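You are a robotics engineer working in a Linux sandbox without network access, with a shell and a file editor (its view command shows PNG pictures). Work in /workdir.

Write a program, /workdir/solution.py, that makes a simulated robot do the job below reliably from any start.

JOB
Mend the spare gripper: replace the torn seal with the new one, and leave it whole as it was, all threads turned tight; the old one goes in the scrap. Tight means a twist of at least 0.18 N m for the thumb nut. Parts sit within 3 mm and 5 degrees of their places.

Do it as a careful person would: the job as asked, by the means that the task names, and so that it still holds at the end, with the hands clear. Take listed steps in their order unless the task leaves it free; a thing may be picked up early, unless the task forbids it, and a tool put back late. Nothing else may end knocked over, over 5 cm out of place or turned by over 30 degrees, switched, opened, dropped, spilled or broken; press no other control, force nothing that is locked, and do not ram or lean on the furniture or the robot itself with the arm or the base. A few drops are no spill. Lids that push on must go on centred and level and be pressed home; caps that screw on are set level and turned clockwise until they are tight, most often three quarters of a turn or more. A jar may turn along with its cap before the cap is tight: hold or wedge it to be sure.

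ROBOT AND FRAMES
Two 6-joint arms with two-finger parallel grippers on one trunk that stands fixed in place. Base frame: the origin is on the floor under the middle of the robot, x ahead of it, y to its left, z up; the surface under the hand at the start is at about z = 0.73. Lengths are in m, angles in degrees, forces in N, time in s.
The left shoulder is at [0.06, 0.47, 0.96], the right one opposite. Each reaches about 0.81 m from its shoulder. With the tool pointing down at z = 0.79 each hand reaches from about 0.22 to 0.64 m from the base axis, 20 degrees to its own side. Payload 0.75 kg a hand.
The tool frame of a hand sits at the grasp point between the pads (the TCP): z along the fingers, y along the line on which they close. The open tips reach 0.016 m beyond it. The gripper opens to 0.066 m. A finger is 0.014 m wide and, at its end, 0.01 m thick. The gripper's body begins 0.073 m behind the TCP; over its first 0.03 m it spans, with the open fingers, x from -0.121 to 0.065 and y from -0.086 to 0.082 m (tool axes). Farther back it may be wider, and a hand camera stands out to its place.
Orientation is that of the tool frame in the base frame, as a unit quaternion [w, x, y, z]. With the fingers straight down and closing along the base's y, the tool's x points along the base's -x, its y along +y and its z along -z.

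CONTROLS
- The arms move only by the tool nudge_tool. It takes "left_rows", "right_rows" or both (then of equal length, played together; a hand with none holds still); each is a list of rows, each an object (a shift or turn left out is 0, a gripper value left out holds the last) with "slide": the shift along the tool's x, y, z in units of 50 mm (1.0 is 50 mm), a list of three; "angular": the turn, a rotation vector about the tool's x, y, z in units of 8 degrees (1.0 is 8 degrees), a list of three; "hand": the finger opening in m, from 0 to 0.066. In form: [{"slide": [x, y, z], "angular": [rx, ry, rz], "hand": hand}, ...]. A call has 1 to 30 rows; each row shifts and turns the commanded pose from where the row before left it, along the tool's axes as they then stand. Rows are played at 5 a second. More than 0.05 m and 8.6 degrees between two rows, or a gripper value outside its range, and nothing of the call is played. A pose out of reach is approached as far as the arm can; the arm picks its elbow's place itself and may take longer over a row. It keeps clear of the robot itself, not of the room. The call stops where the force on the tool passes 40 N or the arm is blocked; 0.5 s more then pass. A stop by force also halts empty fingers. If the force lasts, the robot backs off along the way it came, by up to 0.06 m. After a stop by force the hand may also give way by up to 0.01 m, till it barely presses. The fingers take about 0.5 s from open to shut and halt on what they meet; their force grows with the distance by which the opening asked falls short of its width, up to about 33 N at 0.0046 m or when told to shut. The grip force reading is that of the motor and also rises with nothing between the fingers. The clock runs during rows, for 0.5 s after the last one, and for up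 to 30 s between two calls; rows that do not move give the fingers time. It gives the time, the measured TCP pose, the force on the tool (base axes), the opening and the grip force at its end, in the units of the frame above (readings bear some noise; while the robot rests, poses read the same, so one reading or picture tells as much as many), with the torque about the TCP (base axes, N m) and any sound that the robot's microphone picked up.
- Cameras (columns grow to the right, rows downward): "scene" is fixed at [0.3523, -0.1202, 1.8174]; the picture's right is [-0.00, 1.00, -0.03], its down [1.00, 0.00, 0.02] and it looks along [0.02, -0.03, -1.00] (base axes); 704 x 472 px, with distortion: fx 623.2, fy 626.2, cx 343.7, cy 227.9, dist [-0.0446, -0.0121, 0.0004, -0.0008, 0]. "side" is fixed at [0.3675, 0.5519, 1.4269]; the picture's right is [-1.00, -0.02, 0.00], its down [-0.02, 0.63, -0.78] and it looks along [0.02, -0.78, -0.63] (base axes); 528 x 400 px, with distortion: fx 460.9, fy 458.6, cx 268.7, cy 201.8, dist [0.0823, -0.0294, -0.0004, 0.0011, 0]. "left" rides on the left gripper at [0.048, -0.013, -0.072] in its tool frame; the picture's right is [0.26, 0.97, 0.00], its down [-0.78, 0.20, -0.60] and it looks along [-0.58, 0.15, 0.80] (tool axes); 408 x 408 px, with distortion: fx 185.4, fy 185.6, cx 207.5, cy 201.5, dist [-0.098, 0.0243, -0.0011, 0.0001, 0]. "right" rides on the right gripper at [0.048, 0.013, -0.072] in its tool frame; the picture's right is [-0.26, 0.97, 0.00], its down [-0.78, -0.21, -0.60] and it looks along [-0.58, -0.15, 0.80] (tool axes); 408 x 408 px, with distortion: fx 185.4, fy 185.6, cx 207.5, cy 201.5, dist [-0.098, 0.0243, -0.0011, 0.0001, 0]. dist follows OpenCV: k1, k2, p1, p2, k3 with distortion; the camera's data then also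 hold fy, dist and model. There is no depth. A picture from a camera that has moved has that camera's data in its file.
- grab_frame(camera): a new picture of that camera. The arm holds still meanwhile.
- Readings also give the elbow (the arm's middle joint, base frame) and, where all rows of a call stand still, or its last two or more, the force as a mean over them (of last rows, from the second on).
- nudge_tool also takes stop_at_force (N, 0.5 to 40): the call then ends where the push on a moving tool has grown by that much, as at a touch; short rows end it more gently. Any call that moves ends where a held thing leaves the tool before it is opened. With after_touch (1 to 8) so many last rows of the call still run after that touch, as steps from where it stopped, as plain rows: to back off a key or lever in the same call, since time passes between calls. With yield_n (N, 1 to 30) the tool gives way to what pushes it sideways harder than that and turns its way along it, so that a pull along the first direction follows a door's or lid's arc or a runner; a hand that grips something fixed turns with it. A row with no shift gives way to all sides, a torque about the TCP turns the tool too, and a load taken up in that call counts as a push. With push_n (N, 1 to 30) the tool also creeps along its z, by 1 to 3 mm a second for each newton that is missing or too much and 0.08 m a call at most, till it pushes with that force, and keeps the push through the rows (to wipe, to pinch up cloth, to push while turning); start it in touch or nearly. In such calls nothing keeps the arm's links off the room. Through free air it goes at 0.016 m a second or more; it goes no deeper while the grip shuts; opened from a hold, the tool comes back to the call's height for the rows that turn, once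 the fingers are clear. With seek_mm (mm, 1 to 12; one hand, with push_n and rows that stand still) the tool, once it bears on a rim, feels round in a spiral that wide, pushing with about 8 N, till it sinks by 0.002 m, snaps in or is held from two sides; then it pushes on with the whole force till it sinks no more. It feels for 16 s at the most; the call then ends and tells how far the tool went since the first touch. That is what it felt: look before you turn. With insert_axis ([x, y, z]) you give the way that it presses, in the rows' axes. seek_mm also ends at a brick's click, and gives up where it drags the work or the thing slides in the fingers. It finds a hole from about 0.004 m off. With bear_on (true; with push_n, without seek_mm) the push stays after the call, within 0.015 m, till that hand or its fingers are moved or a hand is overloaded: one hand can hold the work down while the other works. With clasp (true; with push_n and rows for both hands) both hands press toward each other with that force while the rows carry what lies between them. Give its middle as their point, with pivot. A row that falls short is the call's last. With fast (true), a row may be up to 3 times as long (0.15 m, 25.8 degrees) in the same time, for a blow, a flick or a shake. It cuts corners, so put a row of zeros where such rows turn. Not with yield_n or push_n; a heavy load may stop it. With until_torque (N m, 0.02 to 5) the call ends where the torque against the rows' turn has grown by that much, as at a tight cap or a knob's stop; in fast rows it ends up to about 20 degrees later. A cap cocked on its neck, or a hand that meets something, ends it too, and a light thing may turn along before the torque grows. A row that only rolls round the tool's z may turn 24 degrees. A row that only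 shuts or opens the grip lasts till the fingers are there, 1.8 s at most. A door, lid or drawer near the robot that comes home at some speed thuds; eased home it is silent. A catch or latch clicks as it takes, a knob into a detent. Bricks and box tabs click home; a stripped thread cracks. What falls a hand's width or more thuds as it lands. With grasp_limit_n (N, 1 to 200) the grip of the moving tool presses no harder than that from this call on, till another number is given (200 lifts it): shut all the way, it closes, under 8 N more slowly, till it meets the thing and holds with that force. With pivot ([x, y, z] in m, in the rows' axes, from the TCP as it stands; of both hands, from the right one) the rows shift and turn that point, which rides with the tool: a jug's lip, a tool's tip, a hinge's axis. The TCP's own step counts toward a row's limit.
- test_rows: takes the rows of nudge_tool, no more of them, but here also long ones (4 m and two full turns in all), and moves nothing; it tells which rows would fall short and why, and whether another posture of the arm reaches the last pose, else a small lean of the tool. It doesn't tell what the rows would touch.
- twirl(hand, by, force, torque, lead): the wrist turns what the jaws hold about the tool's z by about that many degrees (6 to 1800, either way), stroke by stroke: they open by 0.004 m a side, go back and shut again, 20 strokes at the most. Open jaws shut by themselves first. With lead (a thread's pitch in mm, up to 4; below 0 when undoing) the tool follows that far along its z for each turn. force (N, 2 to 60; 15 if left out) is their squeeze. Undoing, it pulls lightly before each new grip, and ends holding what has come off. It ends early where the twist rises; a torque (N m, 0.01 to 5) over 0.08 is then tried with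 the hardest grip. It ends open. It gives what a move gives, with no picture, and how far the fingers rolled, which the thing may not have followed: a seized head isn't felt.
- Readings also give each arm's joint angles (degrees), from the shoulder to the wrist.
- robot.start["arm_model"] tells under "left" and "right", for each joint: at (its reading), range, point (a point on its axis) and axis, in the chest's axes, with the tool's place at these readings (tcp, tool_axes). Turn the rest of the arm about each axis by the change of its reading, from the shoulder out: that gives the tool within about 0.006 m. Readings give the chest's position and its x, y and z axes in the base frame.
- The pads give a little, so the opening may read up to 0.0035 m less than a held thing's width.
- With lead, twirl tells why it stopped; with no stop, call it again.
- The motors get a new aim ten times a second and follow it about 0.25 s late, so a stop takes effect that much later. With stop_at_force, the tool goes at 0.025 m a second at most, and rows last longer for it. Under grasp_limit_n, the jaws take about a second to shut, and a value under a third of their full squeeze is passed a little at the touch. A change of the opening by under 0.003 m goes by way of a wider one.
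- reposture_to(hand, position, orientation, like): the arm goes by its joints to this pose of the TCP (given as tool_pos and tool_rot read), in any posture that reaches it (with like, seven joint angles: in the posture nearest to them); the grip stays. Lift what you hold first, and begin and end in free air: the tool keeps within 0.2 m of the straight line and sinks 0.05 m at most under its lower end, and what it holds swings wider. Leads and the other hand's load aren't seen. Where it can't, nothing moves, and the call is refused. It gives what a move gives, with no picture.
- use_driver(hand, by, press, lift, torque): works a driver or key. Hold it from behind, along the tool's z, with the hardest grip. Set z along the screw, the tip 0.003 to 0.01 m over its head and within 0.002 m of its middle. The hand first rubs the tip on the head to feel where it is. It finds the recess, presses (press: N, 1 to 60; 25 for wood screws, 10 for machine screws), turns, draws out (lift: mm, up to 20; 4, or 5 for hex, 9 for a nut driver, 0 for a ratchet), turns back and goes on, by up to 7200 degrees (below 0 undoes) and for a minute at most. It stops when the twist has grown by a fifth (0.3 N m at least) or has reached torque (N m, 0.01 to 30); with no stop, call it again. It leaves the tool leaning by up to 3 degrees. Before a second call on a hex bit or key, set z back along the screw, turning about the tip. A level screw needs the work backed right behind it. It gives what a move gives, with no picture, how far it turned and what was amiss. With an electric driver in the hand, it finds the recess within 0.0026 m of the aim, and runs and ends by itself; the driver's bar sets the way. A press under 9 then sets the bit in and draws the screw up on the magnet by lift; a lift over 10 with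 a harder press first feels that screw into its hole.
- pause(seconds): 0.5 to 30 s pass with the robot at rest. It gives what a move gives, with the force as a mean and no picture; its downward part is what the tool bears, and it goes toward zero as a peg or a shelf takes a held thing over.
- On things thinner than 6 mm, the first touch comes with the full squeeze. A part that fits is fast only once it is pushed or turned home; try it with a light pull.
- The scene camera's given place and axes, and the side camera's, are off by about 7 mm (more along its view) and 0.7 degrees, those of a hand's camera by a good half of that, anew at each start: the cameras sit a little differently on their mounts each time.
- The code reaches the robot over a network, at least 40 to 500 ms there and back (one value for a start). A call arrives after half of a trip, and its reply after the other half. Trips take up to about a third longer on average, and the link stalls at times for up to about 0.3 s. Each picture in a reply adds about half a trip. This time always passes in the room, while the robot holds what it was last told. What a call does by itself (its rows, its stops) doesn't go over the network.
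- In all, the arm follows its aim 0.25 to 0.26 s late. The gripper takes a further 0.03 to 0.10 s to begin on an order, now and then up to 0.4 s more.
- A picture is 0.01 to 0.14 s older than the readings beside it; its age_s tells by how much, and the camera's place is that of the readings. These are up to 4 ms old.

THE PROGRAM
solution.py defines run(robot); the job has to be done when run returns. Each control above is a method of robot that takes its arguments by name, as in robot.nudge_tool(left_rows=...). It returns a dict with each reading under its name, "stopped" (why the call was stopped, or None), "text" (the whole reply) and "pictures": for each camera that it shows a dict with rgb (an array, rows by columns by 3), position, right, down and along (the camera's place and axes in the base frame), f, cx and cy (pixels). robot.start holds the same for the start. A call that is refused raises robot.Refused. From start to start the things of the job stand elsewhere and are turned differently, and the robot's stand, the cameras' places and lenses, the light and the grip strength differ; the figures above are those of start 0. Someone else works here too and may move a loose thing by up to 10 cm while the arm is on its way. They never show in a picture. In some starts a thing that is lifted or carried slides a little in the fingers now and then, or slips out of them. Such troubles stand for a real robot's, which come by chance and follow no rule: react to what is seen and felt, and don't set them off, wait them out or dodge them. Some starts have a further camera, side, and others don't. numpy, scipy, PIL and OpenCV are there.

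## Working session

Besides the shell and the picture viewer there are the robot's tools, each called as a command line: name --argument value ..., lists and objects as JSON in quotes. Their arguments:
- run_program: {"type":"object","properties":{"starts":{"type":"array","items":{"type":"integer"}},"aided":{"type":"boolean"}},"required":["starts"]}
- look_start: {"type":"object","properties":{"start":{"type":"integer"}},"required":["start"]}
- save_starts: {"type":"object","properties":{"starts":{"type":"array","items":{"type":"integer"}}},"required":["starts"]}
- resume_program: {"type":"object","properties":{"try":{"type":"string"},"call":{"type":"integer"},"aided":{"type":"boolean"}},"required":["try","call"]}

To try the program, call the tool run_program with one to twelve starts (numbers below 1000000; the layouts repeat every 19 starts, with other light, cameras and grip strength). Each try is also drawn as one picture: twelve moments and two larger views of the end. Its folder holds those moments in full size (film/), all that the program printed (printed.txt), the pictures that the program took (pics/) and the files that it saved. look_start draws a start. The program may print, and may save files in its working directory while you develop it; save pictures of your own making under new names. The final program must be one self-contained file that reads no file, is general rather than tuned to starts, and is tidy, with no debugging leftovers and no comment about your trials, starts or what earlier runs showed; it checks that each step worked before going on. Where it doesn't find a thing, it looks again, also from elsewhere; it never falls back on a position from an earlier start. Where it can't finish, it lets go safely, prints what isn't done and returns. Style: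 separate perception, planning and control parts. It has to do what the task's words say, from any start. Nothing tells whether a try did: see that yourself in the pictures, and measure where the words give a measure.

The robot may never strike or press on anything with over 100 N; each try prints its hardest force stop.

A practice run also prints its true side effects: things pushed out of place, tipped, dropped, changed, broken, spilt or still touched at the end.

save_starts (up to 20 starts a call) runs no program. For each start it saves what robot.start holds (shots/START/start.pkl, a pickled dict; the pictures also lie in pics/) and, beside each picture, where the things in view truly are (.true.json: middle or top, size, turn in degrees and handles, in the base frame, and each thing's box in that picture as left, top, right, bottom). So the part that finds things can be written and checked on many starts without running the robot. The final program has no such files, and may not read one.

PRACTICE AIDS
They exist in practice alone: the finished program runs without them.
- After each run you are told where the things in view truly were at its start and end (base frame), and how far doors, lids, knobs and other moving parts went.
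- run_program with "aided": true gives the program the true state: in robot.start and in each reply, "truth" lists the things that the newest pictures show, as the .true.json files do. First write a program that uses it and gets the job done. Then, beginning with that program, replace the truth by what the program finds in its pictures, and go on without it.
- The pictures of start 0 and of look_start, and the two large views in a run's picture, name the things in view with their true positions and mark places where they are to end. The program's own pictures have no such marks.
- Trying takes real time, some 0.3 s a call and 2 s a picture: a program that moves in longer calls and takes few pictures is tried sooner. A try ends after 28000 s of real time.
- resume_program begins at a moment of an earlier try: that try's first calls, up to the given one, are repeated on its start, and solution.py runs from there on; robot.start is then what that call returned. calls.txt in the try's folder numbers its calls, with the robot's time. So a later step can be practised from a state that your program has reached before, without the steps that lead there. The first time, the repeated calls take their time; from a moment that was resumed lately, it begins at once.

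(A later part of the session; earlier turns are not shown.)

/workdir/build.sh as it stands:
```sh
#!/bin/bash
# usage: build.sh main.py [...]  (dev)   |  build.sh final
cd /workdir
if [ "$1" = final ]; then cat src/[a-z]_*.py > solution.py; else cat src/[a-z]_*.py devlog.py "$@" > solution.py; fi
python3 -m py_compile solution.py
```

```bash
cd /workdir && cp tmp/solution_048.py solution.py && cat x_monkey.py && cat devlog.py && cat src/z_job.py
```

```text
import random as _random
RATE={'thumb nut':.022,'finger':.003,'cover plate':.008,'new seal':.008,'torn seal':.008}
_send=Arm.send
_rng=_random.Random()
def _send_drop(s,rows,**o):
    if s.held and len(rows)>3 and DROPS[0]<4:
        for k in range(1,len(rows)-2):
            if _rng.random()<RATE[s.held.thing.name]:
                held=s.held
                stopped=_send(s,rows[:k-1],**o) if k>30 else None
                if stopped: return stopped
                s.held=None;DROPS[0]+=1
                stopped=_send(s,[*rows[k-1 if k>30 else 0:k],(rows[k][0],min(OPEN,s.width+.008)),*rows[k+1:k+2]])
                s.held=held
                if stopped: return stopped
                at=s.tool@held.T;vv=s.tool[:3,:3]@rows[k][0][:3]/.2
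                _send(s,[(np.zeros(6),None)]*4)
                ROBOT.grab_frame(camera='scene')
                name=_TRUE.get(held.thing.name,held.thing.name)
                say('  !! MONKEY dropped',held.thing.name,'at',fp(at),'v',vv,'now',[(np.round(np.array(t['centre'])*1e3-(0,0,730)).tolist(),t.get('tilt')) for t in ROBOT.truth if t['name']==name and 'centre' in t])
                raise Slipped(f"the {held.thing.name} slipped out of the jaws")
    return _send(s,rows,**o)
DROPS=[0]
Arm.send=_send_drop


import pickle as _pickle, os as _os, time as _time, traceback as _tb
np.set_printoptions(precision=2,suppress=True,linewidth=190)
def fmt(t): return '[%s | %s]'%(' '.join('%.1f'%(x/MM) for x in t[:3]),' '.join('%.1f'%(x/DEG) for x in t[3:]))
def fp(T): return 'None' if T is None else '(%.1f %.1f %.1f yaw %.0f tilt %.0f)'%(T[0,3]/MM,T[1,3]/MM,(T[2,3]-TABLE)/MM,yaw_of(T)/DEG,tilt_of(T)/DEG)
def ft(T):
    l,y=lean_and_yaw(T);return '(%.1f %.1f %.1f yaw %.0f lean %.0f)'%(T[0,3]/MM,T[1,3]/MM,(T[2,3]-TABLE)/MM,y/DEG,np.linalg.norm(l)/DEG)
_KINDS=('PLATE','NEW_SEAL','TORN_SEAL','NUT','FINGER','TRAY')
def _dump(obj,path,robot):
    G=globals()
    class P(_pickle.Pickler):
        def persistent_id(p,o):
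            if o is robot: return ('robot',)
            if isinstance(o,type) and G.get(o.__name__) is o and o.__module__==Logged.__module__: return ('cls',o.__name__)
            if isinstance(o,Kind): return ('cls',[k for k in _KINDS if G[k] is o][0])
    with open(path,'wb') as f: P(f).dump(obj)
def _load(path,robot):
    G=globals()
    class U(_pickle.Unpickler):
        def persistent_load(u,i): return robot if i[0]=='robot' else G[i[1]]
    return U(open(path,'rb')).load()
class Logged:
    def __init__(s, robot):
        s._r = robot; s.start = robot.start; s.Refused = robot.Refused; s.log = [("start", {}, s._strip(robot.start))]; s.calls=0; s.truth=robot.start.get('truth',[]); s.time=0; s.pics=0
    @staticmethod
    def _strip(r):
        r = dict(r)
        r["pictures"] = {c: {k: v for k, v in p.items() if k != "rgb"} for c, p in (r.get("pictures") or {}).items()}
        return r
    def __getattr__(s, name):
        def call(**kw):
            s.calls+=1; r = getattr(s._r, name)(**kw); s.time=r.get('time',s.time)
            s.log.append((name, kw, s._strip(r)))
            if name=='grab_frame': s.truth=r.get('truth',[]); s.pics+=1; s.raw=r['pictures'][kw['camera']]
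            if r.get('stopped') or r.get('heard'): say('  !',r.get('stopped'),r.get('heard'))
            return r
        return call
    def note(s, kind, **kw):
        s.log.append((kind, kw, {}))
    def save(s):
        _dump(s.log,"log.pkl",s)
    def checkpoint(s,name,obj):
        _dump((s.calls,obj),'ck_%s.pkl'%name,s); say('CHECKPOINT',name)
    def restore(s,path):
        s.calls,obj=_load(path,s)
        return obj
ROBOT=None
def say(*a):
    with open('dev.txt','a') as f: print('%4d %4.0f'%(ROBOT.calls,ROBOT.time) if ROBOT else '',*a,file=f)
def _after(cls,name,f):
    old=getattr(cls,name)
    def new(self,*a,**k):
        t=_time.process_time();n=ROBOT.calls if ROBOT else 0
        r=old(self,*a,**k);f(self,r,a,k,_time.process_time()-t,(ROBOT.calls if ROBOT else 0)-n);return r
    setattr(cls,name,new)
def _before(cls,name,f):
    old=getattr(cls,name)
    def new(self,*a,**k): f(self,a,k);return old(self,*a,**k)
    setattr(cls,name,new)
_TRUE={'finger':'gripper finger','new seal':'seal','scrap tray':'scrap tray'}
def _true(thing,T):
    if not ROBOT or T is None: return ''
    c=apply(T,thing.kind.middle);ts=[t for t in ROBOT.truth if t['name']==_TRUE.get(thing.name,thing.name) and 'centre' in t]
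    if not ts: return ''
    t=min(ts,key=lambda t:np.linalg.norm(c-t['centre']));return 'true-bel %s tilt %s'%((t['centre']-c)/MM,t.get('tilt'))
_last={}
_refit=refit
def refit(*a,**k):
    _last['fit']=f=_refit(*a,**k);_last.setdefault('all',[]).append(f);return f
def _fits():
    fs=[f for f in _last.pop('all',[]) if f]
    return ' '.join('m%.2f/n%.0f'%(f.match,f.count) for f in sorted(fs,key=lambda f:-f.score)[:3])
def _note(kind,view,**kw):
    if ROBOT: ROBOT.note(kind,pic=view.number,side=view.arm.side,q=view.q,mount=view.arm.mount,width=view.width_,camera=view.camera,**kw)
def _view(s,r,a,k,dt,n): s.number=ROBOT.pics if ROBOT else 0;s.width_=s.arm.width;s.raw=a[1]
_after(View,'__init__',_view)
_sight=Eyes.sight_stand
def sight_stand(s,view,*a,**k):
    before=inv(s.bench.stand)@view.camera@inv(view.arm.mount);t=_time.process_time();r=_sight(s,view,*a,**k);f=_last.get('fit')
    seen=inv(f.T)@inv(view.arm.mount) if f else before
    say('  stand p%d'%view.number,view.arm.side,r,_fits(),'innov',fmt(np.r_[seen[:3,3]-before[:3,3],rotvec(seen[:3,:3]@before[:3,:3].T)]),'%.1fs'%(_time.process_time()-t))
    _note('stand',view,ok=r,fit=f,on={i:(t.seated,t.fast) for i,t in enumerate(s.bench.things)},stand=s.bench.stand,held=view.arm.held and (view.arm.held.thing.name,view.arm.held.T));return r
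Eyes.sight_stand=sight_stand
def _loc(s,r,a,k,dt,n):
    say('  locate p%d'%a[0].number,a[1].name,fp(r),_fits(),fmt(gap(s.bench.where(a[1]),r)) if r is not None else 'expected '+fp(s.bench.where(a[1])),_true(a[1],r if r is not None else s.bench.where(a[1])))
    _note('locate',a[0],name=a[1].name,T=r,prior=s.bench.where(a[1]))
_after(Eyes,'locate',_loc)
def _search(s,r,a,k,dt,n):
    say('  search p%d'%a[0].number,a[1].name,a[4:],fp(r),_fits(),_true(a[1],r),'%.1fs'%dt);_note('search',a[0],name=a[1].name,T=r,centre=a[2],radius=a[3])
_after(Eyes,'search',_search)
_hold=Eyes.check_hold
def check_hold(s,view):
    h=view.arm.held;T=h.T;r=_hold(s,view);say('  hold p%d'%view.number,r,_fits(),fmt(gap(T,h.T)),_true(h.thing,view.arm.tool@h.T));_note('hold',view,name=h.thing.name,T=h.T,prior=T);return r
Eyes.check_hold=check_hold
def _settle(s,r,a,k,dt,n):
    p=a[1] if len(a)>1 else np.zeros(3)
    if n or not r: say('  settle',r,n,'miss',fmt(np.r_[apply(s.tool,p)-apply(a[0],p),rotvec(s.tool[:3,:3]@a[0][:3,:3].T)]))
_after(Arm,'settle',_settle)
def _state(tag):
    def f(s,r,a,k,dt,n): say('  '+tag,'%.1f'%(a[0]/MM),'tool',ft(s.tool),'part',fp(s.tool@s.held.T) if s.held else '','F',s.force,'w %.1f'%(s.width/MM))
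    return f
for _n in ('sink','stir','grip'): _after(Arm,_n,_state(_n))
_after(Arm,'roll',lambda s,r,a,k,dt,n:say('  roll %.0f'%(a[0]/DEG),'q5 %.0f'%(s.q[5]/DEG),'twist %.3f'%s.twist,ft(s.tool),'F',s.force,'w %.1f'%(s.width/MM)) if s.width<.03 else 0)
_after(Hands,'cross',lambda s,r,a,k,dt,n:say('  went',a[0].side,ft(a[0].tool),'miss',(a[0].tool[:3,3]-a[1][:3,3])/MM,'F',a[0].force))
_before(Hands,'let_go',lambda s,a,k:say('  let go',fp(a[0].tool@a[0].held.T),'F',a[0].force))
_before(Job,'bring',lambda s,a,k:(ROBOT.checkpoint('%02d'%(12-len(s.steps)),s),say('BRING',a[0].name,a[1])))
_plan_move=plan_move
def plan_move(*a):
    t=_time.process_time();p=_plan_move(*a)
    say(' plan',*((p.arm.side,'final' if p.final else '','cost %.2f'%p.cost,'from',fp(p.place),'tool',ft(p.tool),'to',fp(p.goal),'tool',ft(p.goal@inv(p.hold.T))) if p else ('NONE',)),'%.1fs'%(_time.process_time()-t));return p
_plan_push=plan_push
def plan_push(*a):
    t=_time.process_time();p=_plan_push(*a)
    say(' push',*((p[0].arm.side,'rake' if p[0].rake else type(p[0]).__name__,fp(a[0].where(a[2])),ft(p[1]),ft(p[2])) if p else ('NONE',)),'%.1fs'%(_time.process_time()-t));return p
_mend=Job.mend
def mend(s):
    try: _mend(s)
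    except (Trouble,Missing): raise
    except Exception: say('>>> CRASH',_tb.format_exc());raise
Job.mend=mend
_run=run
_print=print
def print(*a,**k):
    if 'file' in k: return _print(*a,**k)
    _print(*a,**k);say('>>>',*a)
def main(robot): _run(robot)
def resume(robot,path):
    job=robot.restore(path)
    for arm in job.arms: arm.reply=robot.start
    Job.__init__=lambda s,robot:s.__dict__.update(job.__dict__)
    Job.survey=lambda s:0
    _run(robot)
def run(robot):
    global ROBOT
    ROBOT=robot=Logged(robot)
    try: main(robot)
    except Exception: print(_tb.format_exc())
    finally: robot.save();say('END',robot.pics,'pictures')
Thing.found_again=False


# ----------------------------------------------------------------------------
# The job
# ----------------------------------------------------------------------------

class Job:
    """Takes the spare gripper apart, changes its seal and puts it together again."""

    ATTEMPTS = 24

    def __init__(self, robot):
        start, sides = robot.start, ("right", "left")
        chest = pose(start["chest position"], Rotation.from_matrix(np.array(start["chest axes"]).T).as_matrix())
        linkages = {side: Linkage(start["arm_model"][side], chest) for side in sides}
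        calibration = Calibration(linkages, {side: linkages[side].angles(reading_pose(start, side)) for side in sides})
        self.robot, self.bench = robot, Bench(calibration)
        self.arms = [Arm(robot, side, linkages[side], calibration) for side in sides]
        self.hands = Hands(self.bench, self.arms)
        bench = self.bench
        self.steps = [*((thing, "table") for thing in (*bench.fingers, *bench.nuts, bench.plate)), (bench.torn, "tray"),
                      *((thing, "seat") for thing in (bench.seal, bench.plate, *bench.nuts, *bench.fingers))]

    def survey(self):
        """Finds the spare gripper, calibrates both hands on it, finds the tray and the new seal and maps the table."""
        bench = self.bench
        views = [self.calibrate_camera(arm) for arm in self.arms] + self.find_stand()
        self.arms.sort(key=lambda arm: np.linalg.norm(arm.linkage.shoulder - bench.stand[:3, 3]))
        views += self.calibrate_arms()
        self.spot(bench.tray, views, -0.2)
        self.spot(bench.seal, views[::-1], 0.2)
        for view in views:
            if view.arm is self.arms[0]:
                self.hands.eyes.sight_tray(view)
        T = bench.where(bench.seal)
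        bench.note(bench.seal, upright((*T[:2, 3], bench.level + BLOCK_HIGH), yaw_of(T)))
        bench.chart(view.top(bench.level) for view in views)
        reserve_spots(bench, *self.arms)

    def calibrate_camera(self, arm):
        """Takes a hand home and finds where its camera sits; returns the view from there."""
        first = View(arm, self.robot.start["pictures"][arm.side])
        arm.glide((home_of(arm), CRUISE), opening=OPEN)
        view = arm.look()
        arm.mount = fit_mount(arm, [first, view])
        return view

    def find_stand(self):
        """Looks down on the table from one place after another till the spare gripper shows; returns the views."""
        views = []
        for x, y in ((0.33, -0.15), (0.33, 0.15), (0.42, -0.2), (0.42, 0.2), (0.3, 0), (0.4, -0.4), (0.4, 0.4)):
            arm = self.arms[y > 0]
            self.hands.go_home(self.arms[y <= 0])
            arm.glide((upright((x, y, TABLE + 0.33)) @ FLIP, CRUISE))
            views.append(arm.look())
            if self.hands.eyes.sight_stand(views[-1]):
                return views
        raise Missing("the spare gripper cannot be found")

    def calibrate_arms(self):
        """Looks at the spare gripper twice with each hand; returns the views."""
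        (worker, helper), views = self.arms, []
        for arm, aside, height, yaw in ((worker, (-0.02, -0.03), 0.28, 90), (worker, (-0.02, 0.03), 0.28, -90),
                                        (helper, (0, 0), 0.3, 0), (helper, (-0.06, 0.05), 0.26, 25)):
            view = self.hands.look_at(arm, self.bench.stand[:3, 3] + (*aside, 0), height, yaw * DEG)
            if view:
                self.hands.eyes.sight_stand(view)
                views.append(view)
        return views

    def spot(self, thing, views, aside):
        """Finds a thing in one of the views, or else goes looking for it, first that far beside the spare gripper."""
        for view in views:
            T = self.hands.eyes.search(view, thing, view.camera[:3, 3], 0.35)
            if T is not None:
                return self.bench.note(thing, T)
        thing.last_seen = self.bench.stand[:3, 3] + (0, aside, 0)
        self.hands.find(thing)

    def arrived(self, thing, destination):
        if destination == "seat":
            return thing.seated and thing.fast
        if thing.seated:
            return False
        if destination == "tray":
            return self.bench.in_tray(thing) == 1
        return self.bench.height_of(thing) < 12 * MM and self.bench.in_tray(thing) == 0

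    def advance(self, thing, destination):
        """Makes one move toward the destination."""
        hands = self.hands
        plan = plan_move(self.bench, self.arms, thing, destination)
        if plan is None:
            return self.dislodge(thing)
        if destination == "seat" and thing.seated and thing.kind is NUT:
            return hands.tighten(plan)
        hands.take(plan)
        if not plan.final:
            hands.set_down(plan.arm, plan.goal)
        elif destination == "tray":
            hands.scrap(plan.arm, plan.goal)
        else:
            hands.fit(plan.arm, plan.goal)

    def dislodge(self, thing):
        """Makes room round a thing that cannot be taken: pulls off a finger, to push it into the open with."""
        bench = self.bench
        for finger in bench.fingers:
            if finger.seated and finger is not thing:
                self.steps.append((finger, "seat"))
                return self.advance(finger, "table")
        push = plan_push(bench, self.arms, thing)
        bench.pare()
        if not push:
            thing.tried.append(bench.where(thing))
            bench.lose(thing, bench.where(thing)[:3, 3])
            raise Trouble(f"there is no way to take the {thing.name}")
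        self.hands.push(thing, *push)

    def bring(self, thing, destination):
        """Gets a thing to the table, into the tray or fast on its seat, in as many moves as it takes."""
        trouble = None
        for _ in range(self.ATTEMPTS):
            try:
                if trouble:
                    self.hands.recover(trouble)
                trouble = None
                for wanted in (self.bench.tray, thing):
                    if self.bench.where(wanted) is None:
                        self.hands.find(wanted)
                if self.arrived(thing, destination):
                    return
                self.advance(thing, destination)
            except (Trouble, self.robot.Refused) as error:
                print("trying again:", error)
                trouble = error
        raise Trouble(f"the {thing.name} could not be brought to the {destination}")

    def mend(self):
        self.survey()
        while self.steps:
            self.bring(*self.steps[0])
            self.steps.pop(0)

    def withdraw(self, trouble):
        """Lets go of what is still held and takes the hands clear, as far as they can go."""
        for move in (partial(self.hands.recover, trouble), *(partial(self.hands.go_home, arm) for arm in self.arms)):
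            try:
                move()
            except (Trouble, self.robot.Refused) as error:
                print("while withdrawing:", error)


def run(robot):
    job, trouble = Job(robot), None
    try:
        job.mend()
    except Exception as error:                           # whatever went wrong, the hands still have to let go
        trouble = error
        print("stopped:", error)
    job.withdraw(trouble)
    for thing, destination in job.steps:
        print(f"not done: {thing.name} to the {destination}")
```

```bash
cd /workdir && cat src/h_skills.py
```

```text
# ----------------------------------------------------------------------------
# Control: what the hands can do
# ----------------------------------------------------------------------------

CRUISE, CAREFUL, GENTLE = 32 * MM, 9 * MM, 5 * MM       # the tool's way in one row
SAG = 9 * MM                                             # how far a held thing may slide or droop on its way
PRESS = 3 * MM                                           # how far a thing is aimed beyond where it comes to rest
BORNE = 9                                                # N from below, beyond which it surely has
STROKE, NUT_CLEAR = 155 * DEG, 34 * MM                   # half a stroke of the wrist; the jaws' opening between strokes
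NUT_GRIP = 23 * MM                                       # the tool over a nut's seat, with its tips clear of the plate
SNUG, FIRM, TIGHT = 0.12, 0.23, 0.31                     # N m beyond the wrist's own friction


class Hands:
    """Looks, takes, carries, fits and screws, with one hand over the bench at a time."""

    def __init__(self, bench, arms):
        self.bench, self.arms, self.eyes = bench, arms, Eyes(bench)
        self.headroom = 18 * MM

    def travel(self, arm, goal, opening=None):
        """Sends the other hand home and goes to a pose."""
        for other in self.arms:
            if other is not arm:
                self.go_home(other)
        self.cross(arm, goal, opening)

    def cross(self, arm, goal, opening=None):
        """Goes to a pose over whatever is in the way."""
        points = loaded_points(arm, max(arm.width, opening or 0))
        rise, *way = route(arm, goal, Terrain(self.bench), points, self.headroom + (SAG if arm.held else 0))
        if arm.glide((rise, CAREFUL), *((T, CRUISE) for T in way), (goal, CAREFUL), opening=opening):
            self.headroom += 15 * MM
            self.bench.shun(goal[:3, 3])
            raise Trouble(f"the {arm.side} hand met something on its way")

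    def go_home(self, arm):
        if np.linalg.norm(arm.tool[:3, 3] - home_of(arm)[:3, 3]) > 40 * MM:
            self.cross(arm, home_of(arm))

    def look_at(self, arm, target, height, yaw=0.0):
        """A view of a point from that high over the table, or None if the arm cannot get one."""
        T = viewpoint(arm, target, height, Terrain(self.bench), yaw)
        if T is None:
            return None
        self.travel(arm, T, None if arm.held else OPEN)
        return arm.look()

    def look_past(self, arm, T):
        """A view from beside a pose, so that the held thing does not hide what is under it."""
        self.travel(arm, min((T @ shift(y=side * 60 * MM) for side in (1, -1)), key=lambda T: T[0, 3]))
        return arm.look()

    def find(self, thing):
        """Looks for a thing round where it was last seen, from one place after another; after several sightings
        that came to nothing, from other places first."""
        looks = search_pattern(thing.last_seen, self.bench.stand[:3, 3])
        first = 2 * max(len(thing.tried) - 2, 0) % len(looks)
        for target, height, yaw, radius in looks[first:] + looks[:first]:
            arm = min([arm for arm in self.arms if arm.held] or self.arms,
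                      key=lambda arm: np.linalg.norm(target - arm.linkage.shoulder) + 0.1 * self.arms.index(arm))
            view = self.look_at(arm, target, height, yaw * DEG)
            if view is None:
                continue
            self.eyes.sight_tray(view)
            for leaning in (False, True)[len(thing.tried) > 1:]:
                T = self.eyes.search(view, thing, target, radius, leaning)
                if T is not None:
                    thing.found_again = np.linalg.norm(T[:3, 3] - thing.last_seen) < 18 * MM and len(thing.tried) > 1
                    return self.bench.note(thing, T)
        raise Missing(f"the {thing.name} cannot be found")

    def confirm(self, view, thing):
        if not self.eyes.verify(view, thing):
            raise Trouble(f"the {thing.name} is not where it was")

    def reach(self, plan):
        """Brings the open jaws round a thing; returns the tool's aim."""
        arm, hold, thing = plan.arm, plan.hold, plan.hold.thing
        thing.tried.append(plan.tool)
        self.travel(arm, backed(plan.tool, hover_height(hold)), hold.grasp.opening)
        view = arm.look()
        if not thing.seated:
            self.eyes.sight_tray(view)
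        self.confirm(view, thing)
        T = adjusted(self.bench, plan)
        if T is None:
            raise Trouble(f"the {thing.name} lies otherwise than planned")
        above = backed(T, hover_height(hold) - 22 * MM)
        arm.glide((above, CAREFUL))
        arm.settle(above, across=1.8 * MM, height=5 * MM, spin=2 * DEG)
        stopped = arm.glide((T, CAREFUL), free=False)
        if not stopped:
            arm.settle(T, across=2 * MM, height=1.2 * MM, spin=3 * DEG, tries=2, free=False)
        if stopped or gap(arm.tool, T)[2] > 6.5 * MM:
            raise Trouble(f"the jaws met something on their way to the {thing.name}")
        return T

    def take(self, plan):
        arm, hold, thing = plan.arm, plan.hold, plan.hold.thing
        T = self.reach(plan)
        if thing.kind is NUT and thing.seated:
            resting = self.unscrew(arm, thing)
            hold.T = shift(z=resting[2, 3] - self.bench.where(thing)[2, 3] - hold.T[2, 3]) @ hold.T
        elif hold.grasp.least - 3 * MM < arm.grip(0) < hold.grasp.width + 3 * MM:
            hold.T = shift(*gap(arm.tool, T)[:3] * (1, 0, 1)) @ hold.T
        else:
            raise Trouble(f"the jaws did not close well on the {thing.name}")
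        arm.held, thing.tried = hold, []
        self.bench.lose(thing, arm.tool[:3, 3])
        move = way_out(arm, self.bench)
        if move is not None:
            raised = shift(z=7 * MM) @ arm.tool
            arm.glide((raised, GENTLE), (move @ raised, GENTLE), free=False)

    def let_go(self, arm):
        """Opens the jaws without first easing off, backs away and looks at what was left there; returns that view."""
        hold, thing = arm.held, arm.held.thing
        self.bench.note(thing, tidied(thing.kind, arm.tool @ hold.T))
        arm.held = None
        arm.grip(hold.grasp.release)
        arm.glide((backed(arm.tool, hover_height(hold)), CAREFUL))
        view = arm.look()
        self.confirm(view, thing)
        return view

    def set_down(self, arm, goal):
        T = goal @ inv(arm.held.T)
        self.travel(arm, shift(z=14 * MM) @ T)
        for height in (PRESS / 2, -PRESS):
            if arm.glide((shift(z=height) @ T, GENTLE), free=False) or arm.force[2] > BORNE:
                break
        return self.let_go(arm)

    def scrap(self, arm, goal):
        """Lays the held thing into the tray, after a look past it to see that the tray is still there."""
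        bench, hold = self.bench, arm.held
        view = self.look_past(arm, shift(z=70 * MM) @ goal @ inv(hold.T))
        self.eyes.check_hold(view)
        if not self.eyes.verify(view, bench.tray):
            self.find(bench.tray)
        goal, _ = best_goal(arm, hold, arm.tool, tray_goals(bench), Terrain(bench))
        if goal is None:
            raise Trouble(f"the {hold.thing.name} cannot go into the tray as it is held")
        self.confirm(self.set_down(arm, goal), bench.tray)

    def fit(self, arm, goal):
        """Threads the held part on to its posts or studs and lets it go on its seat. It aims a little short, since
        bearing down stretches the arm."""
        hold, bench, thing = arm.held, self.bench, arm.held.thing
        seat = min((bench.seat_of(thing) @ alike for alike in thing.kind.alike),
                   key=lambda T: np.linalg.norm(gap(bench.stand @ T, goal)))
        gates = {NUT: [STUD_TOP + MM], FINGER: [POST_TOP]}.get(thing.kind, [POST_TOP, STUD_TOP])
        back = unit((arm.linkage.shoulder - goal[:3, 3]) * (1, 1, 0))

        def tool_at(height, short=MM):
            return shift(*short * back) @ bench.stand @ shift(z=height - seat[2, 3]) @ seat @ inv(hold.T)

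        def height():
            return (arm.tool @ hold.T)[2, 3] - bench.level

        def passes(gate, short, radii):
            T = arm.lifted(tool_at(gate, short), 3.5 * MM)
            if np.linalg.norm(gap(arm.tool, T)[:3]) > 5 * MM:
                arm.glide((T, GENTLE))
            arm.settle(T, hold.T[:3, 3], across=0.7 * MM, height=2 * MM, spin=0.5 * MM / thing.kind.radius)
            for attempt in range(3):
                depth = height() - gate + (4 + attempt) * MM
                miss = apply(tool_at(gate, short), hold.T[:3, 3]) - apply(arm.tool, hold.T[:3, 3])
                if attempt:
                    arm.stir(depth, hold.T[:3, 3], miss[:2], radii[attempt])
                else:
                    arm.sink(depth)
                if height() < gate - 2.5 * MM:
                    return True
            return False

        for again, (short, *radii) in enumerate((mm(1, 0, 1.5, 3), mm(2.5, 0, 3, 4.5), mm(0, 0, 3, 6))):
            if again and thing.kind.slab:
                self.eyes.sight_stand(self.look_past(arm, tool_at(gates[0] + 45 * MM)))
            self.travel(arm, tool_at(gates[0] + 22 * MM))
            view = arm.look()
            if not self.eyes.check_hold(view):
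                raise Trouble(f"the {thing.name} has shifted in the jaws")
            self.eyes.sight_stand(view)
            if strain(arm, tool_at(seat[2, 3])) == np.inf or tool_at(0)[2, 2] > -np.cos(30 * DEG):
                raise Trouble(f"the {thing.name} sits too crooked in the jaws")
            if all(passes(gate, short, radii) for gate in gates):
                break
        else:
            raise Trouble(f"the {thing.name} does not go on")
        arm.heard = ""
        if thing.kind is not NUT:
            for beyond in mm(5, 8, 11, 14):
                arm.glide((tool_at(seat[2, 3] - beyond), GENTLE), free=False)
                if clicked(arm) if thing.kind is FINGER else height() < seat[2, 3] + 1.5 * MM:
                    break
        self.let_go(arm)
        thing.fast = thing.seated and (thing.kind is not NUT) and (thing.kind is not FINGER or clicked(arm))

    def push(self, thing, pusher, start, end):
        """Pushes or drags a thing along, with the jaws or with a finger that is then put back. A claw bears on it the
        harder, the more often it has been tried."""
        arm, rake = pusher.arm, pusher.rake
        if rake:
            planned = rake.hold.T[:3, 3]
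            self.take(rake)
        thing.tried.append(start)
        self.travel(arm, backed(start, STEP_IN), pusher.opening)
        view, before = arm.look(), self.bench.where(thing)
        self.confirm(view, thing)
        move = shift(*(self.bench.where(thing) - before)[:2, 3], -pusher.press * min(len(thing.tried), 4))
        start, end = move @ start, move @ end
        if rake:
            self.eyes.check_hold(view)
            start, end = (T @ shift(*planned - rake.hold.T[:3, 3]) for T in (start, end))
        stroke = end[:3, 3] - start[:3, 3]
        stopped = arm.glide((start, GENTLE), free=False)
        if not stopped:
            tip = rake.hold.T[:3, 3] if rake else (0, 0, TIP_REACH)
            arm.settle(start, tip, across=2 * MM, spin=3 * DEG, tries=2, free=False)
            self.bench.lose(thing, self.bench.where(thing)[:3, 3] + stroke)
            stopped = arm.glide((end, GENTLE), free=False)
        here = arm.tool if stopped else end
        clear = here if stopped else shift(*-RUN_UP * unit(stroke)) @ end
        if arm.glide((clear, GENTLE), (backed(here, STEP_IN), CAREFUL), free=False) or stopped:
            raise Trouble(f"the {thing.name} cannot be pushed that way")
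        if rake:
            self.set_down(arm, rake.goal)

    def regrip(self, arm, nut, roll):
        """Opens the jaws a little, rolls the wrist back and takes the nut again."""
        arm.relax(NUT_CLEAR)
        T = pose((self.bench.stand @ nut.seat)[:3, 3] + (0, 0, NUT_GRIP), arm.tool[:3, :3])
        arm.settle(T, across=2.5 * MM, height=1.5 * MM, tries=2, free=False)
        arm.roll(roll - arm.q[5])
        if abs(arm.grip(0) - 2 * NUT_RADIUS) > 3.5 * MM:
            raise Trouble("the jaws did not close well on the thumb nut")

    def unscrew(self, arm, nut):
        """Turns a nut back till it follows a light pull; returns the tool's pose from before that pull."""
        for _ in range(20):
            self.regrip(arm, nut, STROKE)
            arm.roll(-2 * STROKE)
            nut.turned -= STROKE - arm.q[5]
            if nut.turned < -0.05 * NUT_THREAD:
                nut.fast, nut.turned, before = False, 0.0, arm.tool
                arm.sink(-8 * MM)
                if arm.tool[2, 3] - before[2, 3] > 2 * MM:
                    return before
        raise Trouble("a thumb nut does not come off")

    def screw_down(self, arm, nut):
        """Turns a nut on till it is tight and stays so under a new grip, since jaws that rub somewhere feel like a
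        tight nut too. One that binds too soon is turned back, to be started anew."""
        idle, bound, tight = [], -np.inf, False
        for count in range(50):
            if not count or tight or arm.q[5] > STROKE - 15 * DEG:
                self.regrip(arm, nut, -STROKE)
            before, again = arm.q[5], nut.turned - bound < 50 * DEG
            angle, rate = (60, 3) if again else (200, 8)
            stopped = arm.roll(min(STROKE - before, angle * DEG), rate * DEG, until_torque=SNUG)
            nut.turned += arm.q[5] - before
            if not stopped:
                idle.append(arm.twist)
            tight = stopped and self.draws_tight(arm, np.clip(np.median(idle), 0.03, 0.1) if idle else 0.1)
            if tight and again:
                if nut.turned < 0.7 * NUT_THREAD:
                    arm.glide((self.unscrew(arm, nut), GENTLE), free=False)
                return
            bound = nut.turned if tight else bound
        raise Trouble("a thumb nut does not get tight")

    @staticmethod
    def draws_tight(arm, friction):
        """Turns on in small steps; true if the twist grows to the full, or if the jaws slip round at nearly that."""
        peak = 0
        for count in range(20):
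            arm.roll(3 * DEG)
            twist = arm.twist - friction
            peak = max(peak, twist)
            if twist > TIGHT or (peak > FIRM and twist < peak - SNUG):
                return True
            if arm.q[5] > STROKE + 8 * DEG or (count > 2 and twist < SNUG / 2):
                break
        return False

    def tighten(self, plan):
        arm, nut = plan.arm, plan.hold.thing
        self.reach(plan)
        self.screw_down(arm, nut)
        arm.relax(NUT_CLEAR)
        arm.glide((backed(arm.tool, hover_height(plan.hold)), CAREFUL))
        if not nut.turned:
            raise Trouble("a thumb nut did not start straight")
        nut.fast = True
        self.eyes.sight_stand(arm.look())

    def recover(self, trouble):
        """After a step that failed: puts down what is still held and backs away with open jaws."""
        for arm in self.arms:
            hold = arm.held
            if hold and not isinstance(trouble, Slipped):
                arm.relax()
                terrain, kind = Terrain(self.bench), hold.thing.kind
                for rest in kind.rests:
                    goals = table_goals(self.bench, hold.thing, self.arms[0], arm, terrain, rest, arm.tool[:3, 3])
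                    goal, _ = best_goal(arm, hold, arm.tool, goals, terrain)
                    if goal is not None:
                        return self.set_down(arm, goal)
                room = terrain.clearance(arm.tool, loaded_points(arm, arm.width))
                arm.glide((shift(z=-max(room, 0)) @ arm.tool, CAREFUL), free=False)
            if hold:
                self.bench.lose(hold.thing, arm.tool[:3, 3])
                arm.held = None
            if Terrain(self.bench).clearance(arm.tool, hand_points(arm.width)) < 15 * MM or hold:
                arm.relax(min(OPEN, max(arm.width, 20 * MM) + 10 * MM))
                arm.glide((backed(arm.tool, 40 * MM), CAREFUL), free=False)


def clicked(arm):
    """Whether a catch was heard to take, and not to come undone since."""
    return arm.heard.rfind("snap") > arm.heard.rfind("pop")
```

```bash
cd /workdir && sed -n 180,449p src/f_planning.py
```

```text
    return terrain.clearance(np.eye(4), (np.linspace(elbow, wrist, 14)[:, None] + girth).reshape(-1, 3)) > 0


def roll_of(arm, T):
    return arm.linkage.angles(T)[5]


def points_down(T):
    """Whether a pose of the tool is steep enough to work with."""
    return T[2, 2] < -np.cos(56 * DEG) and abs(T[2, 1]) < np.sin(40 * DEG)


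def grasps_for(kind, rest):
    """The grasps with which a thing can be laid down in that rest."""
    return [grasp for grasp in GRASPS[kind] if points_down(rest @ grasp.T)]


def ready_grasps(kind, bound=np.inf):
    return [grasp for grasp in GRASPS[kind] if grasp.ready and grasp.cost <= bound]


def feasible_grasps(arm, thing, place, terrain, grasps):
    """Those of the grasps that this arm can make on a thing at this place, as (cost, tool pose, hold)."""
    for grasp in grasps:
        for alike in thing.kind.alike if thing.kind is NUT else [np.eye(4)]:
            T = place @ alike @ grasp.T
            if not points_down(T):
                continue
            points = hand_points(grasp.opening)
            short = max(0.0, 1.5 * MM - terrain.room(T, points)) / -T[2, 2]
            if short > grasp.spare:
                continue
            cost = grasp.cost + max(strain(arm, T), strain(arm, backed(T, 45 * MM)))
            if cost == np.inf:
                continue
            T = backed(T, short)
            hold = Hold(thing, grasp, inv(T) @ place @ alike)
            if (all(terrain.room(backed(T, back), points) > 0 for back in mm(0, 15, 30)) and
                    terrain.clearance(backed(T, hover_height(hold)), points) > 0 and
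                    forearm_clear(arm, T, terrain) and not terrain.pinches_tray(T, grasp)):
                repeats = sum(np.linalg.norm(gap(T, other)[3:]) < 25 * DEG for other in thing.tried)
                yield cost + 16 * short + 0.15 * repeats, T, hold


def askew(hold, goal):
    """Where the hand would have to lean far, a small thing is let go tilted and drops into place."""
    kind, T = hold.thing.kind, goal @ inv(hold.T)
    lean, most = np.arcsin(T[2, 0]), {NUT: 20 * DEG, FINGER: 12 * DEG}.get(kind, 0)
    angle = np.clip(lean - np.clip(lean, -38 * DEG, 27 * DEG), -most, most)
    if not angle:
        return goal
    tilted = T @ turn(y=-angle) @ hold.T
    move = apply(goal, kind.middle) - apply(tilted, kind.middle)
    return shift(*move[:2], apply(goal, kind.hull)[:, 2].min() - apply(tilted, kind.hull)[:, 2].min()) @ tilted


def best_goal(arm, hold, start, goals, terrain, bound=np.inf):
    """The cheapest of the goals (cost, pose) at which the hand can let the thing go, and its cost."""
    best, back, roll = None, inv(hold.T), roll_of(arm, start)
    points = hand_points(hold.grasp.release)
    for cost, goal in goals:
        if cost >= bound:
            break
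        if not points_down(goal @ back):
            continue
        goal = askew(hold, goal)
        T = goal @ back
        cost += strain(arm, T) + 0.04 * abs(roll_of(arm, T) - roll)
        if cost < bound and strain(arm, backed(T, 45 * MM)) < np.inf:
            short = max(0.0, -terrain.clearance(T, points))
            T, cost = shift(z=short) @ T, cost + 6 * short + 60 * max(short - 4.5 * MM, 0)
            if (short < 9 * MM and cost < bound and terrain.clearance(backed(T, 30 * MM), points) > 0 and
                    forearm_clear(arm, T, terrain)):
                best, bound = shift(z=short) @ goal, cost
    return best, bound


def plan_transfer(arm, thing, place, goals, terrain, grasps):
    """The cheapest pair of a grasp and a goal, or None."""
    plan = None
    for cost, T, hold in feasible_grasps(arm, thing, place, terrain, grasps) if goals else ():
        bound = plan.cost if plan else np.inf
        if hold.grasp.cost + goals[0][0] + 0.05 >= bound:
            break
        cost += 0.02 * abs(roll_of(arm, T) - arm.q[5])
        goal, rest = best_goal(arm, hold, T, goals, terrain, bound - cost)
        if goal is not None and cost + rest < bound:
            plan = Plan(arm, hold, place, T, goal, cost + rest)
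    return plan


def seat_goals(bench, thing):
    return [(0.0, bench.stand @ bench.seat_of(thing) @ alike) for alike in thing.kind.alike]


def tray_goals(bench):
    """Poses for a seal in the tray: flat in its middle if the hand has room there."""
    goals = [(0.01 * abs(x) + 0.003 * abs(y) + 0.02 * abs(tilt),
              bench.where(bench.tray) @ shift(x * MM, y * MM, TRAY_FLOOR) @ TORN_SEAL.resting((0, tilt)) @ alike)
             for x in (0, 5, -5) for y in (0, 14, -14) for tilt in (0, 8, -8, 16, -16, 24, -24)
             for alike in TORN_SEAL.alike]
    return sorted(goals, key=lambda goal: goal[0])


def distance_to_lane(points, start, end):
    lane = end - start
    part = np.clip(np.sum((points - start) * lane, -1) / (np.sum(lane * lane, -1) + 1e-9), 0, 1)
    return np.linalg.norm(points - start - part[..., None] * lane, axis=-1)


def spot_costs(bench, thing, spots, near):
    """Spots cost more the longer the ways to and from them are, and the more they are in other things' ways."""
    kind, home = thing.kind, bench.stand[:2, 3]
    out = np.linalg.norm(spots - home, axis=1)
    cost = (0.5 if kind.slab else 0.25) * (out + np.linalg.norm(spots - near[:2], axis=1)) + np.maximum(out - 0.33, 0)
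    for other in bench.things:
        for place in (None if other.seated else bench.where(other), other.spot) if other is not thing else ():
            if place is not None:
                there, sizes = place[:2, 3], np.minimum([kind.radius, other.kind.radius], 0.06)
                tall = (kind is FINGER) != (other.kind is FINGER)
                away = np.minimum(distance_to_lane(spots, home, there), distance_to_lane(there, home, spots))
                cost += (2 if tall else 0.5) * np.maximum(sizes.max() + 35 * MM - away, 0)
                apart = sizes.sum() + (80 if tall and (kind.slab or other.kind.slab) else 45) * MM
                cost += 6 * np.maximum(apart - np.linalg.norm(spots - there, axis=1), 0)
    return cost


def table_goals(bench, thing, worker, arm, terrain, rest, near, all_over=False):
    """Poses on the bare table that the arm reaches, and from which the worker can take the thing on: the best, or some
    from all over it. Of those, any from which it can be moved will do to hand it over or to tip an upturned one."""
    kind = thing.kind
    onward = ready_grasps(kind, 0.04) if rest[2, 2] > 0.9 else grasps_for(kind, kind.rests[int(rest[2, 2] < -0.9)])
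    takings = [(0.0, Terrain(bench, thing, 10 * MM), onward), (0.3, terrain, onward)]
    if all_over and (arm is not worker or bench.where(thing)[2, 2] < -0.8 < rest[2, 2]):
        takings.append((1.0, terrain, grasps_for(kind, rest)))
    spots = lattice(*(np.arange(low, high, 0.01) for low, high in zip(MAP_LOW, MAP_HIGH)), [bench.level])
    reach = np.max([np.linalg.norm((spots - each.linkage.shoulder)[:, :2], axis=1) for each in (worker, arm)], 0)
    usable = (terrain.empty[cells(spots)] > (35 if kind.slab else 25) * MM) & (reach < 0.6)
    spots, reach = spots[usable], reach[usable]
    costs = spot_costs(bench, thing, spots[:, :2], near) + np.maximum(reach - 0.48, 0) + 6 * np.maximum(reach - 0.54, 0)
    for room, wanted in ((terrain.empty, 55 * MM), (terrain.airy, 115 * MM)):
        costs += 3 * np.maximum(wanted - room[cells(spots)], 0)
    turns = [turn(z=yaw * DEG) @ rest for yaw in range(0, 360, 15 if kind.slab else 30)]
    footprints = np.array([apply(T, thing_points(kind)) for T in turns])
    goals, tried = [], np.zeros((0, 3))
    for k in np.argsort(costs):
        if len(tried) > 120 or (not all_over and sum(cost < costs[k] + 0.1 for cost, _ in goals) > 90):
            break
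        if np.all(np.linalg.norm(tried - spots[k], axis=1) > (29 if all_over else 19) * MM):
            tried = np.r_[tried, spots[k:k + 1]]
            for j in np.flatnonzero(terrain.empty[cells(spots[k] + footprints)].min(1) > 12 * MM):
                goal = shift(*spots[k]) @ turns[j]
                again = (extra + cost for extra, ground, grasps in takings
                         for cost, _, _ in feasible_grasps(worker, thing, goal, ground, grasps)
                         if all_over or cost < 0.45)
                goals += [(costs[k] + cost, goal) for cost in islice(again, 1)]
    return sorted(goals, key=lambda goal: goal[0])


def plan_move(bench, arms, thing, destination):
    """The next move toward the destination: straight there, or else to the table for a better grasp."""
    worker, kind, terrain = arms[0], thing.kind, Terrain(bench, thing)
    place = bench.where(thing) if thing.seated else terrain.grounded(kind, bench.where(thing))
    if destination != "table":
        goals, grasps = ((seat_goals(bench, thing), ready_grasps(kind)) if destination == "seat" else
                         (tray_goals(bench), GRASPS[kind]))
        plan = plan_transfer(worker, thing, place, goals, terrain, grasps)
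        if plan:
            plan.final = True
            return plan
    for rest, all_over in product(kind.rests, (False, True)):
        grasps, plans = grasps_for(kind, rest), []
        for arm in arms:
            if any(feasible_grasps(arm, thing, place, terrain, grasps)):
                goals = table_goals(bench, thing, worker, arm, terrain, rest, place[:3, 3], all_over)
                plans.append(plan_transfer(arm, thing, place, goals, terrain, grasps))
        if any(plans):
            return min(filter(None, plans), key=lambda plan: plan.cost)
    return None


def adjusted(bench, plan):
    """The plan's grasp on the thing as it is now seen to lie; None if that differs much, or leaves the hand no room."""
    thing = plan.hold.thing
    moved, T = gap(plan.place, bench.where(thing)), bench.where(thing) @ inv(plan.place) @ plan.tool
    if np.linalg.norm(moved[:3]) > 9 * MM or np.linalg.norm(moved[3:]) > 9 * DEG:
        return None
    level, terrain, grasp = shift(z=plan.tool[2, 3] - T[2, 3]) @ T, Terrain(bench, thing, 1 * MM), plan.hold.grasp
    cramped = terrain.room(level, hand_points(grasp.opening)) < -4 * MM or terrain.pinches_tray(level, grasp)
    return None if cramped and not thing.seated else T


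def reserve_spots(bench, worker, helper):
    """Keeps the nearest room for the cover plate, and room where the new seal can change hands."""
    for thing, arm in ((bench.seal, helper), (bench.plate, worker)):
        near, terrain = bench.where(thing)[:3, 3], Terrain(bench, thing)
        goals = table_goals(bench, thing, worker, arm, terrain, thing.kind.rests[0], near)
        thing.spot = goals[0][1] if goals else None


def way_out(arm, bench):
    """The shortest level shift that brings a held thing out from under the spare gripper's body, or None."""
    points = apply(inv(bench.stand) @ arm.tool @ arm.held.T, thing_points(arm.held.thing.kind))
    points = points[points[:, 2] < BODY_TOP - 10 * MM]
    if not len(points):
        return None
    outward = np.arctan2(*points.mean(0)[1::-1])
    terrain, hand = Terrain(bench), hand_points(arm.width)
    for distance in np.arange(0, 0.1, 3 * MM):
        for angle in outward + np.array([0, 20, -20, 40, -40, 60, -60]) * DEG:
            away = distance * rot((0, 0, angle))[:, 0]
            if np.all(np.abs(points + away)[:, :2] < PLATE.hull.max(0)[:2] + 9 * MM, 1).any():
                continue
            move = shift(*bench.stand[:3, :3] @ away)
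            if not distance or terrain.clearance(shift(z=6 * MM) @ move @ arm.tool, hand) > -3 * MM:
                return move if distance else None
    return None


def inward(points):
    """The shift along y that brings the points well within the sides of the work space."""
    limit = SIDE - 8 * MM
    return max(-limit - points[:, 1].min(), 0) + min(limit - points[:, 1].max(), 0)


def route(arm, goal, terrain, points, margin):
    """Poses that lead to the goal as low as they can, drawn taut over whatever is in the way."""
    track = [arm.tool, *trace(arm.tool, goal, arm.angles_for, 12 * MM)]
    aside = [0, *(inward(apply(T, points)) for T in track[1:-1]), 0]
    track = [shift(y=y) @ T for y, T in zip(aside, track)]
    heights = [min(T[2, 3] + max(0.0, margin - terrain.clearance(T, points)),
                   max(track[0][2, 3], goal[2, 3], terrain.level + 0.27 - (points @ T[2, :3]).min())) for T in track]
    poses, here = [], 0
    while True:
        poses.append(shift(z=heights[here] - track[here][2, 3]) @ track[here])
        if here == len(track) - 1:
            return poses
        ahead = 1 + np.flatnonzero([*aside[here + 1:-1], 1])[0]
        slopes = (np.array(heights[here + 1:][:ahead]) - heights[here]) / np.arange(1, ahead + 1)
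        here += 1 + np.flatnonzero(slopes > slopes.max() - 0.1 * MM)[-1]


def viewpoint(arm, target, height, terrain, yaw=0.0):
    """A pose from which the hand's camera has a point in sight: over it, or as near as the arm gets. Or None."""
    outward = unit(target[:2] - arm.linkage.shoulder[:2])
    facing, points = np.arctan2(outward[1], outward[0]), loaded_points(arm, OPEN)
    for back in np.arange(0, 0.26, 0.03):
        T = upright((*(target[:2] - back * outward), terrain.level + height), yaw + facing * min(back / 0.09, 1)) @ FLIP
        T = shift(z=np.clip(30 * MM - terrain.clearance(T, points), 0, max(0.33 - height, 0))) @ T
        if strain(arm, T) < 0.06 and terrain.clearance(T, points) > 20 * MM:
            return T
    return None


def search_pattern(centre, stand):
    """Looks that cover the spare gripper and ever wider rings round a point, as (target, height, yaw, radius)."""
    def ring(radius, angles):
        targets = [centre + radius * rot((0, 0, angle * DEG))[:, 0] for angle in angles]
        return np.maximum(targets, (PLATFORM[:, 0].max() + 0.03, -SIDE, 0))

    angles = np.array([180, 60, -60, 120, -120, 0])
    return [(centre, 0.2, 0, 0.12), (centre, 0.2, 90, 0.15), (stand, 0.27, 0, 0.12), (centre, 0.2, -90, 0.15),
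            *((target, 0.2, 0, 0.15) for target in ring(0.11, angles)),
            *((target, 0.28, 0, 0.2) for target in ring(0.22, angles)),
            *((target, 0.15, angle / 2, 0.15) for target, angle in zip(ring(0.08, angles - 30), angles - 30)),
            *((target, 0.24, 45, 0.2) for target in ring(0.33, range(0, 360, 40)))]


def home_of(arm):
    return upright((0.3, 0.75 * arm.linkage.shoulder[1], TABLE + 0.32)) @ FLIP
```

```bash
cd /workdir && cp -r src tmp/src_054 && (OMP_NUM_THREADS=1 timeout 550 python3 t67.py nut "[1,2]" 4 2>&1 | tail -15); ./build.sh x_monkey.py && echo built
```

```text
047_start144 nut 2 at [ -14. -137.]: r1 r0 ok 8s
047_start145 nut 1 at [ -42. -167.]: r1 r0 ok 8s
047_start145 nut 2 at [-69. 183.]: l1 r1 r0 ok 20s
047_start146 nut 1 at [-108.   65.]: r1 r0 ok 10s
047_start146 nut 2 at [-51. 184.]: r1 r0 ok 10s
047_start147 nut 1 at [ 29. 130.]: l1 r0 ok 3s
047_start147 nut 2 at [ -13. -210.]: r1 r0 ok 5s
047_start148 nut 1 at [-133.  173.]: l0 ok 0s
047_start148 nut 2 at [ 44. 171.]: l1 r0 ok 3s
047_start149 nut 1 at [ -88. -113.]: r0 ok 1s
047_start149 nut 2 at [-126.  -31.]: r1 r0 ok 10s
046_start112 nut 1 at [101. -88.]: r1 r0 ok 7s
046_start112 nut 2 at [-14. 133.]: r1 r0 ok 9s
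053_start18 nut 1 at [136. -70.]: r1 r0 ok 7s
053_start18 nut 2 at [124. -54.]: r1 r0 ok 6s
built
```

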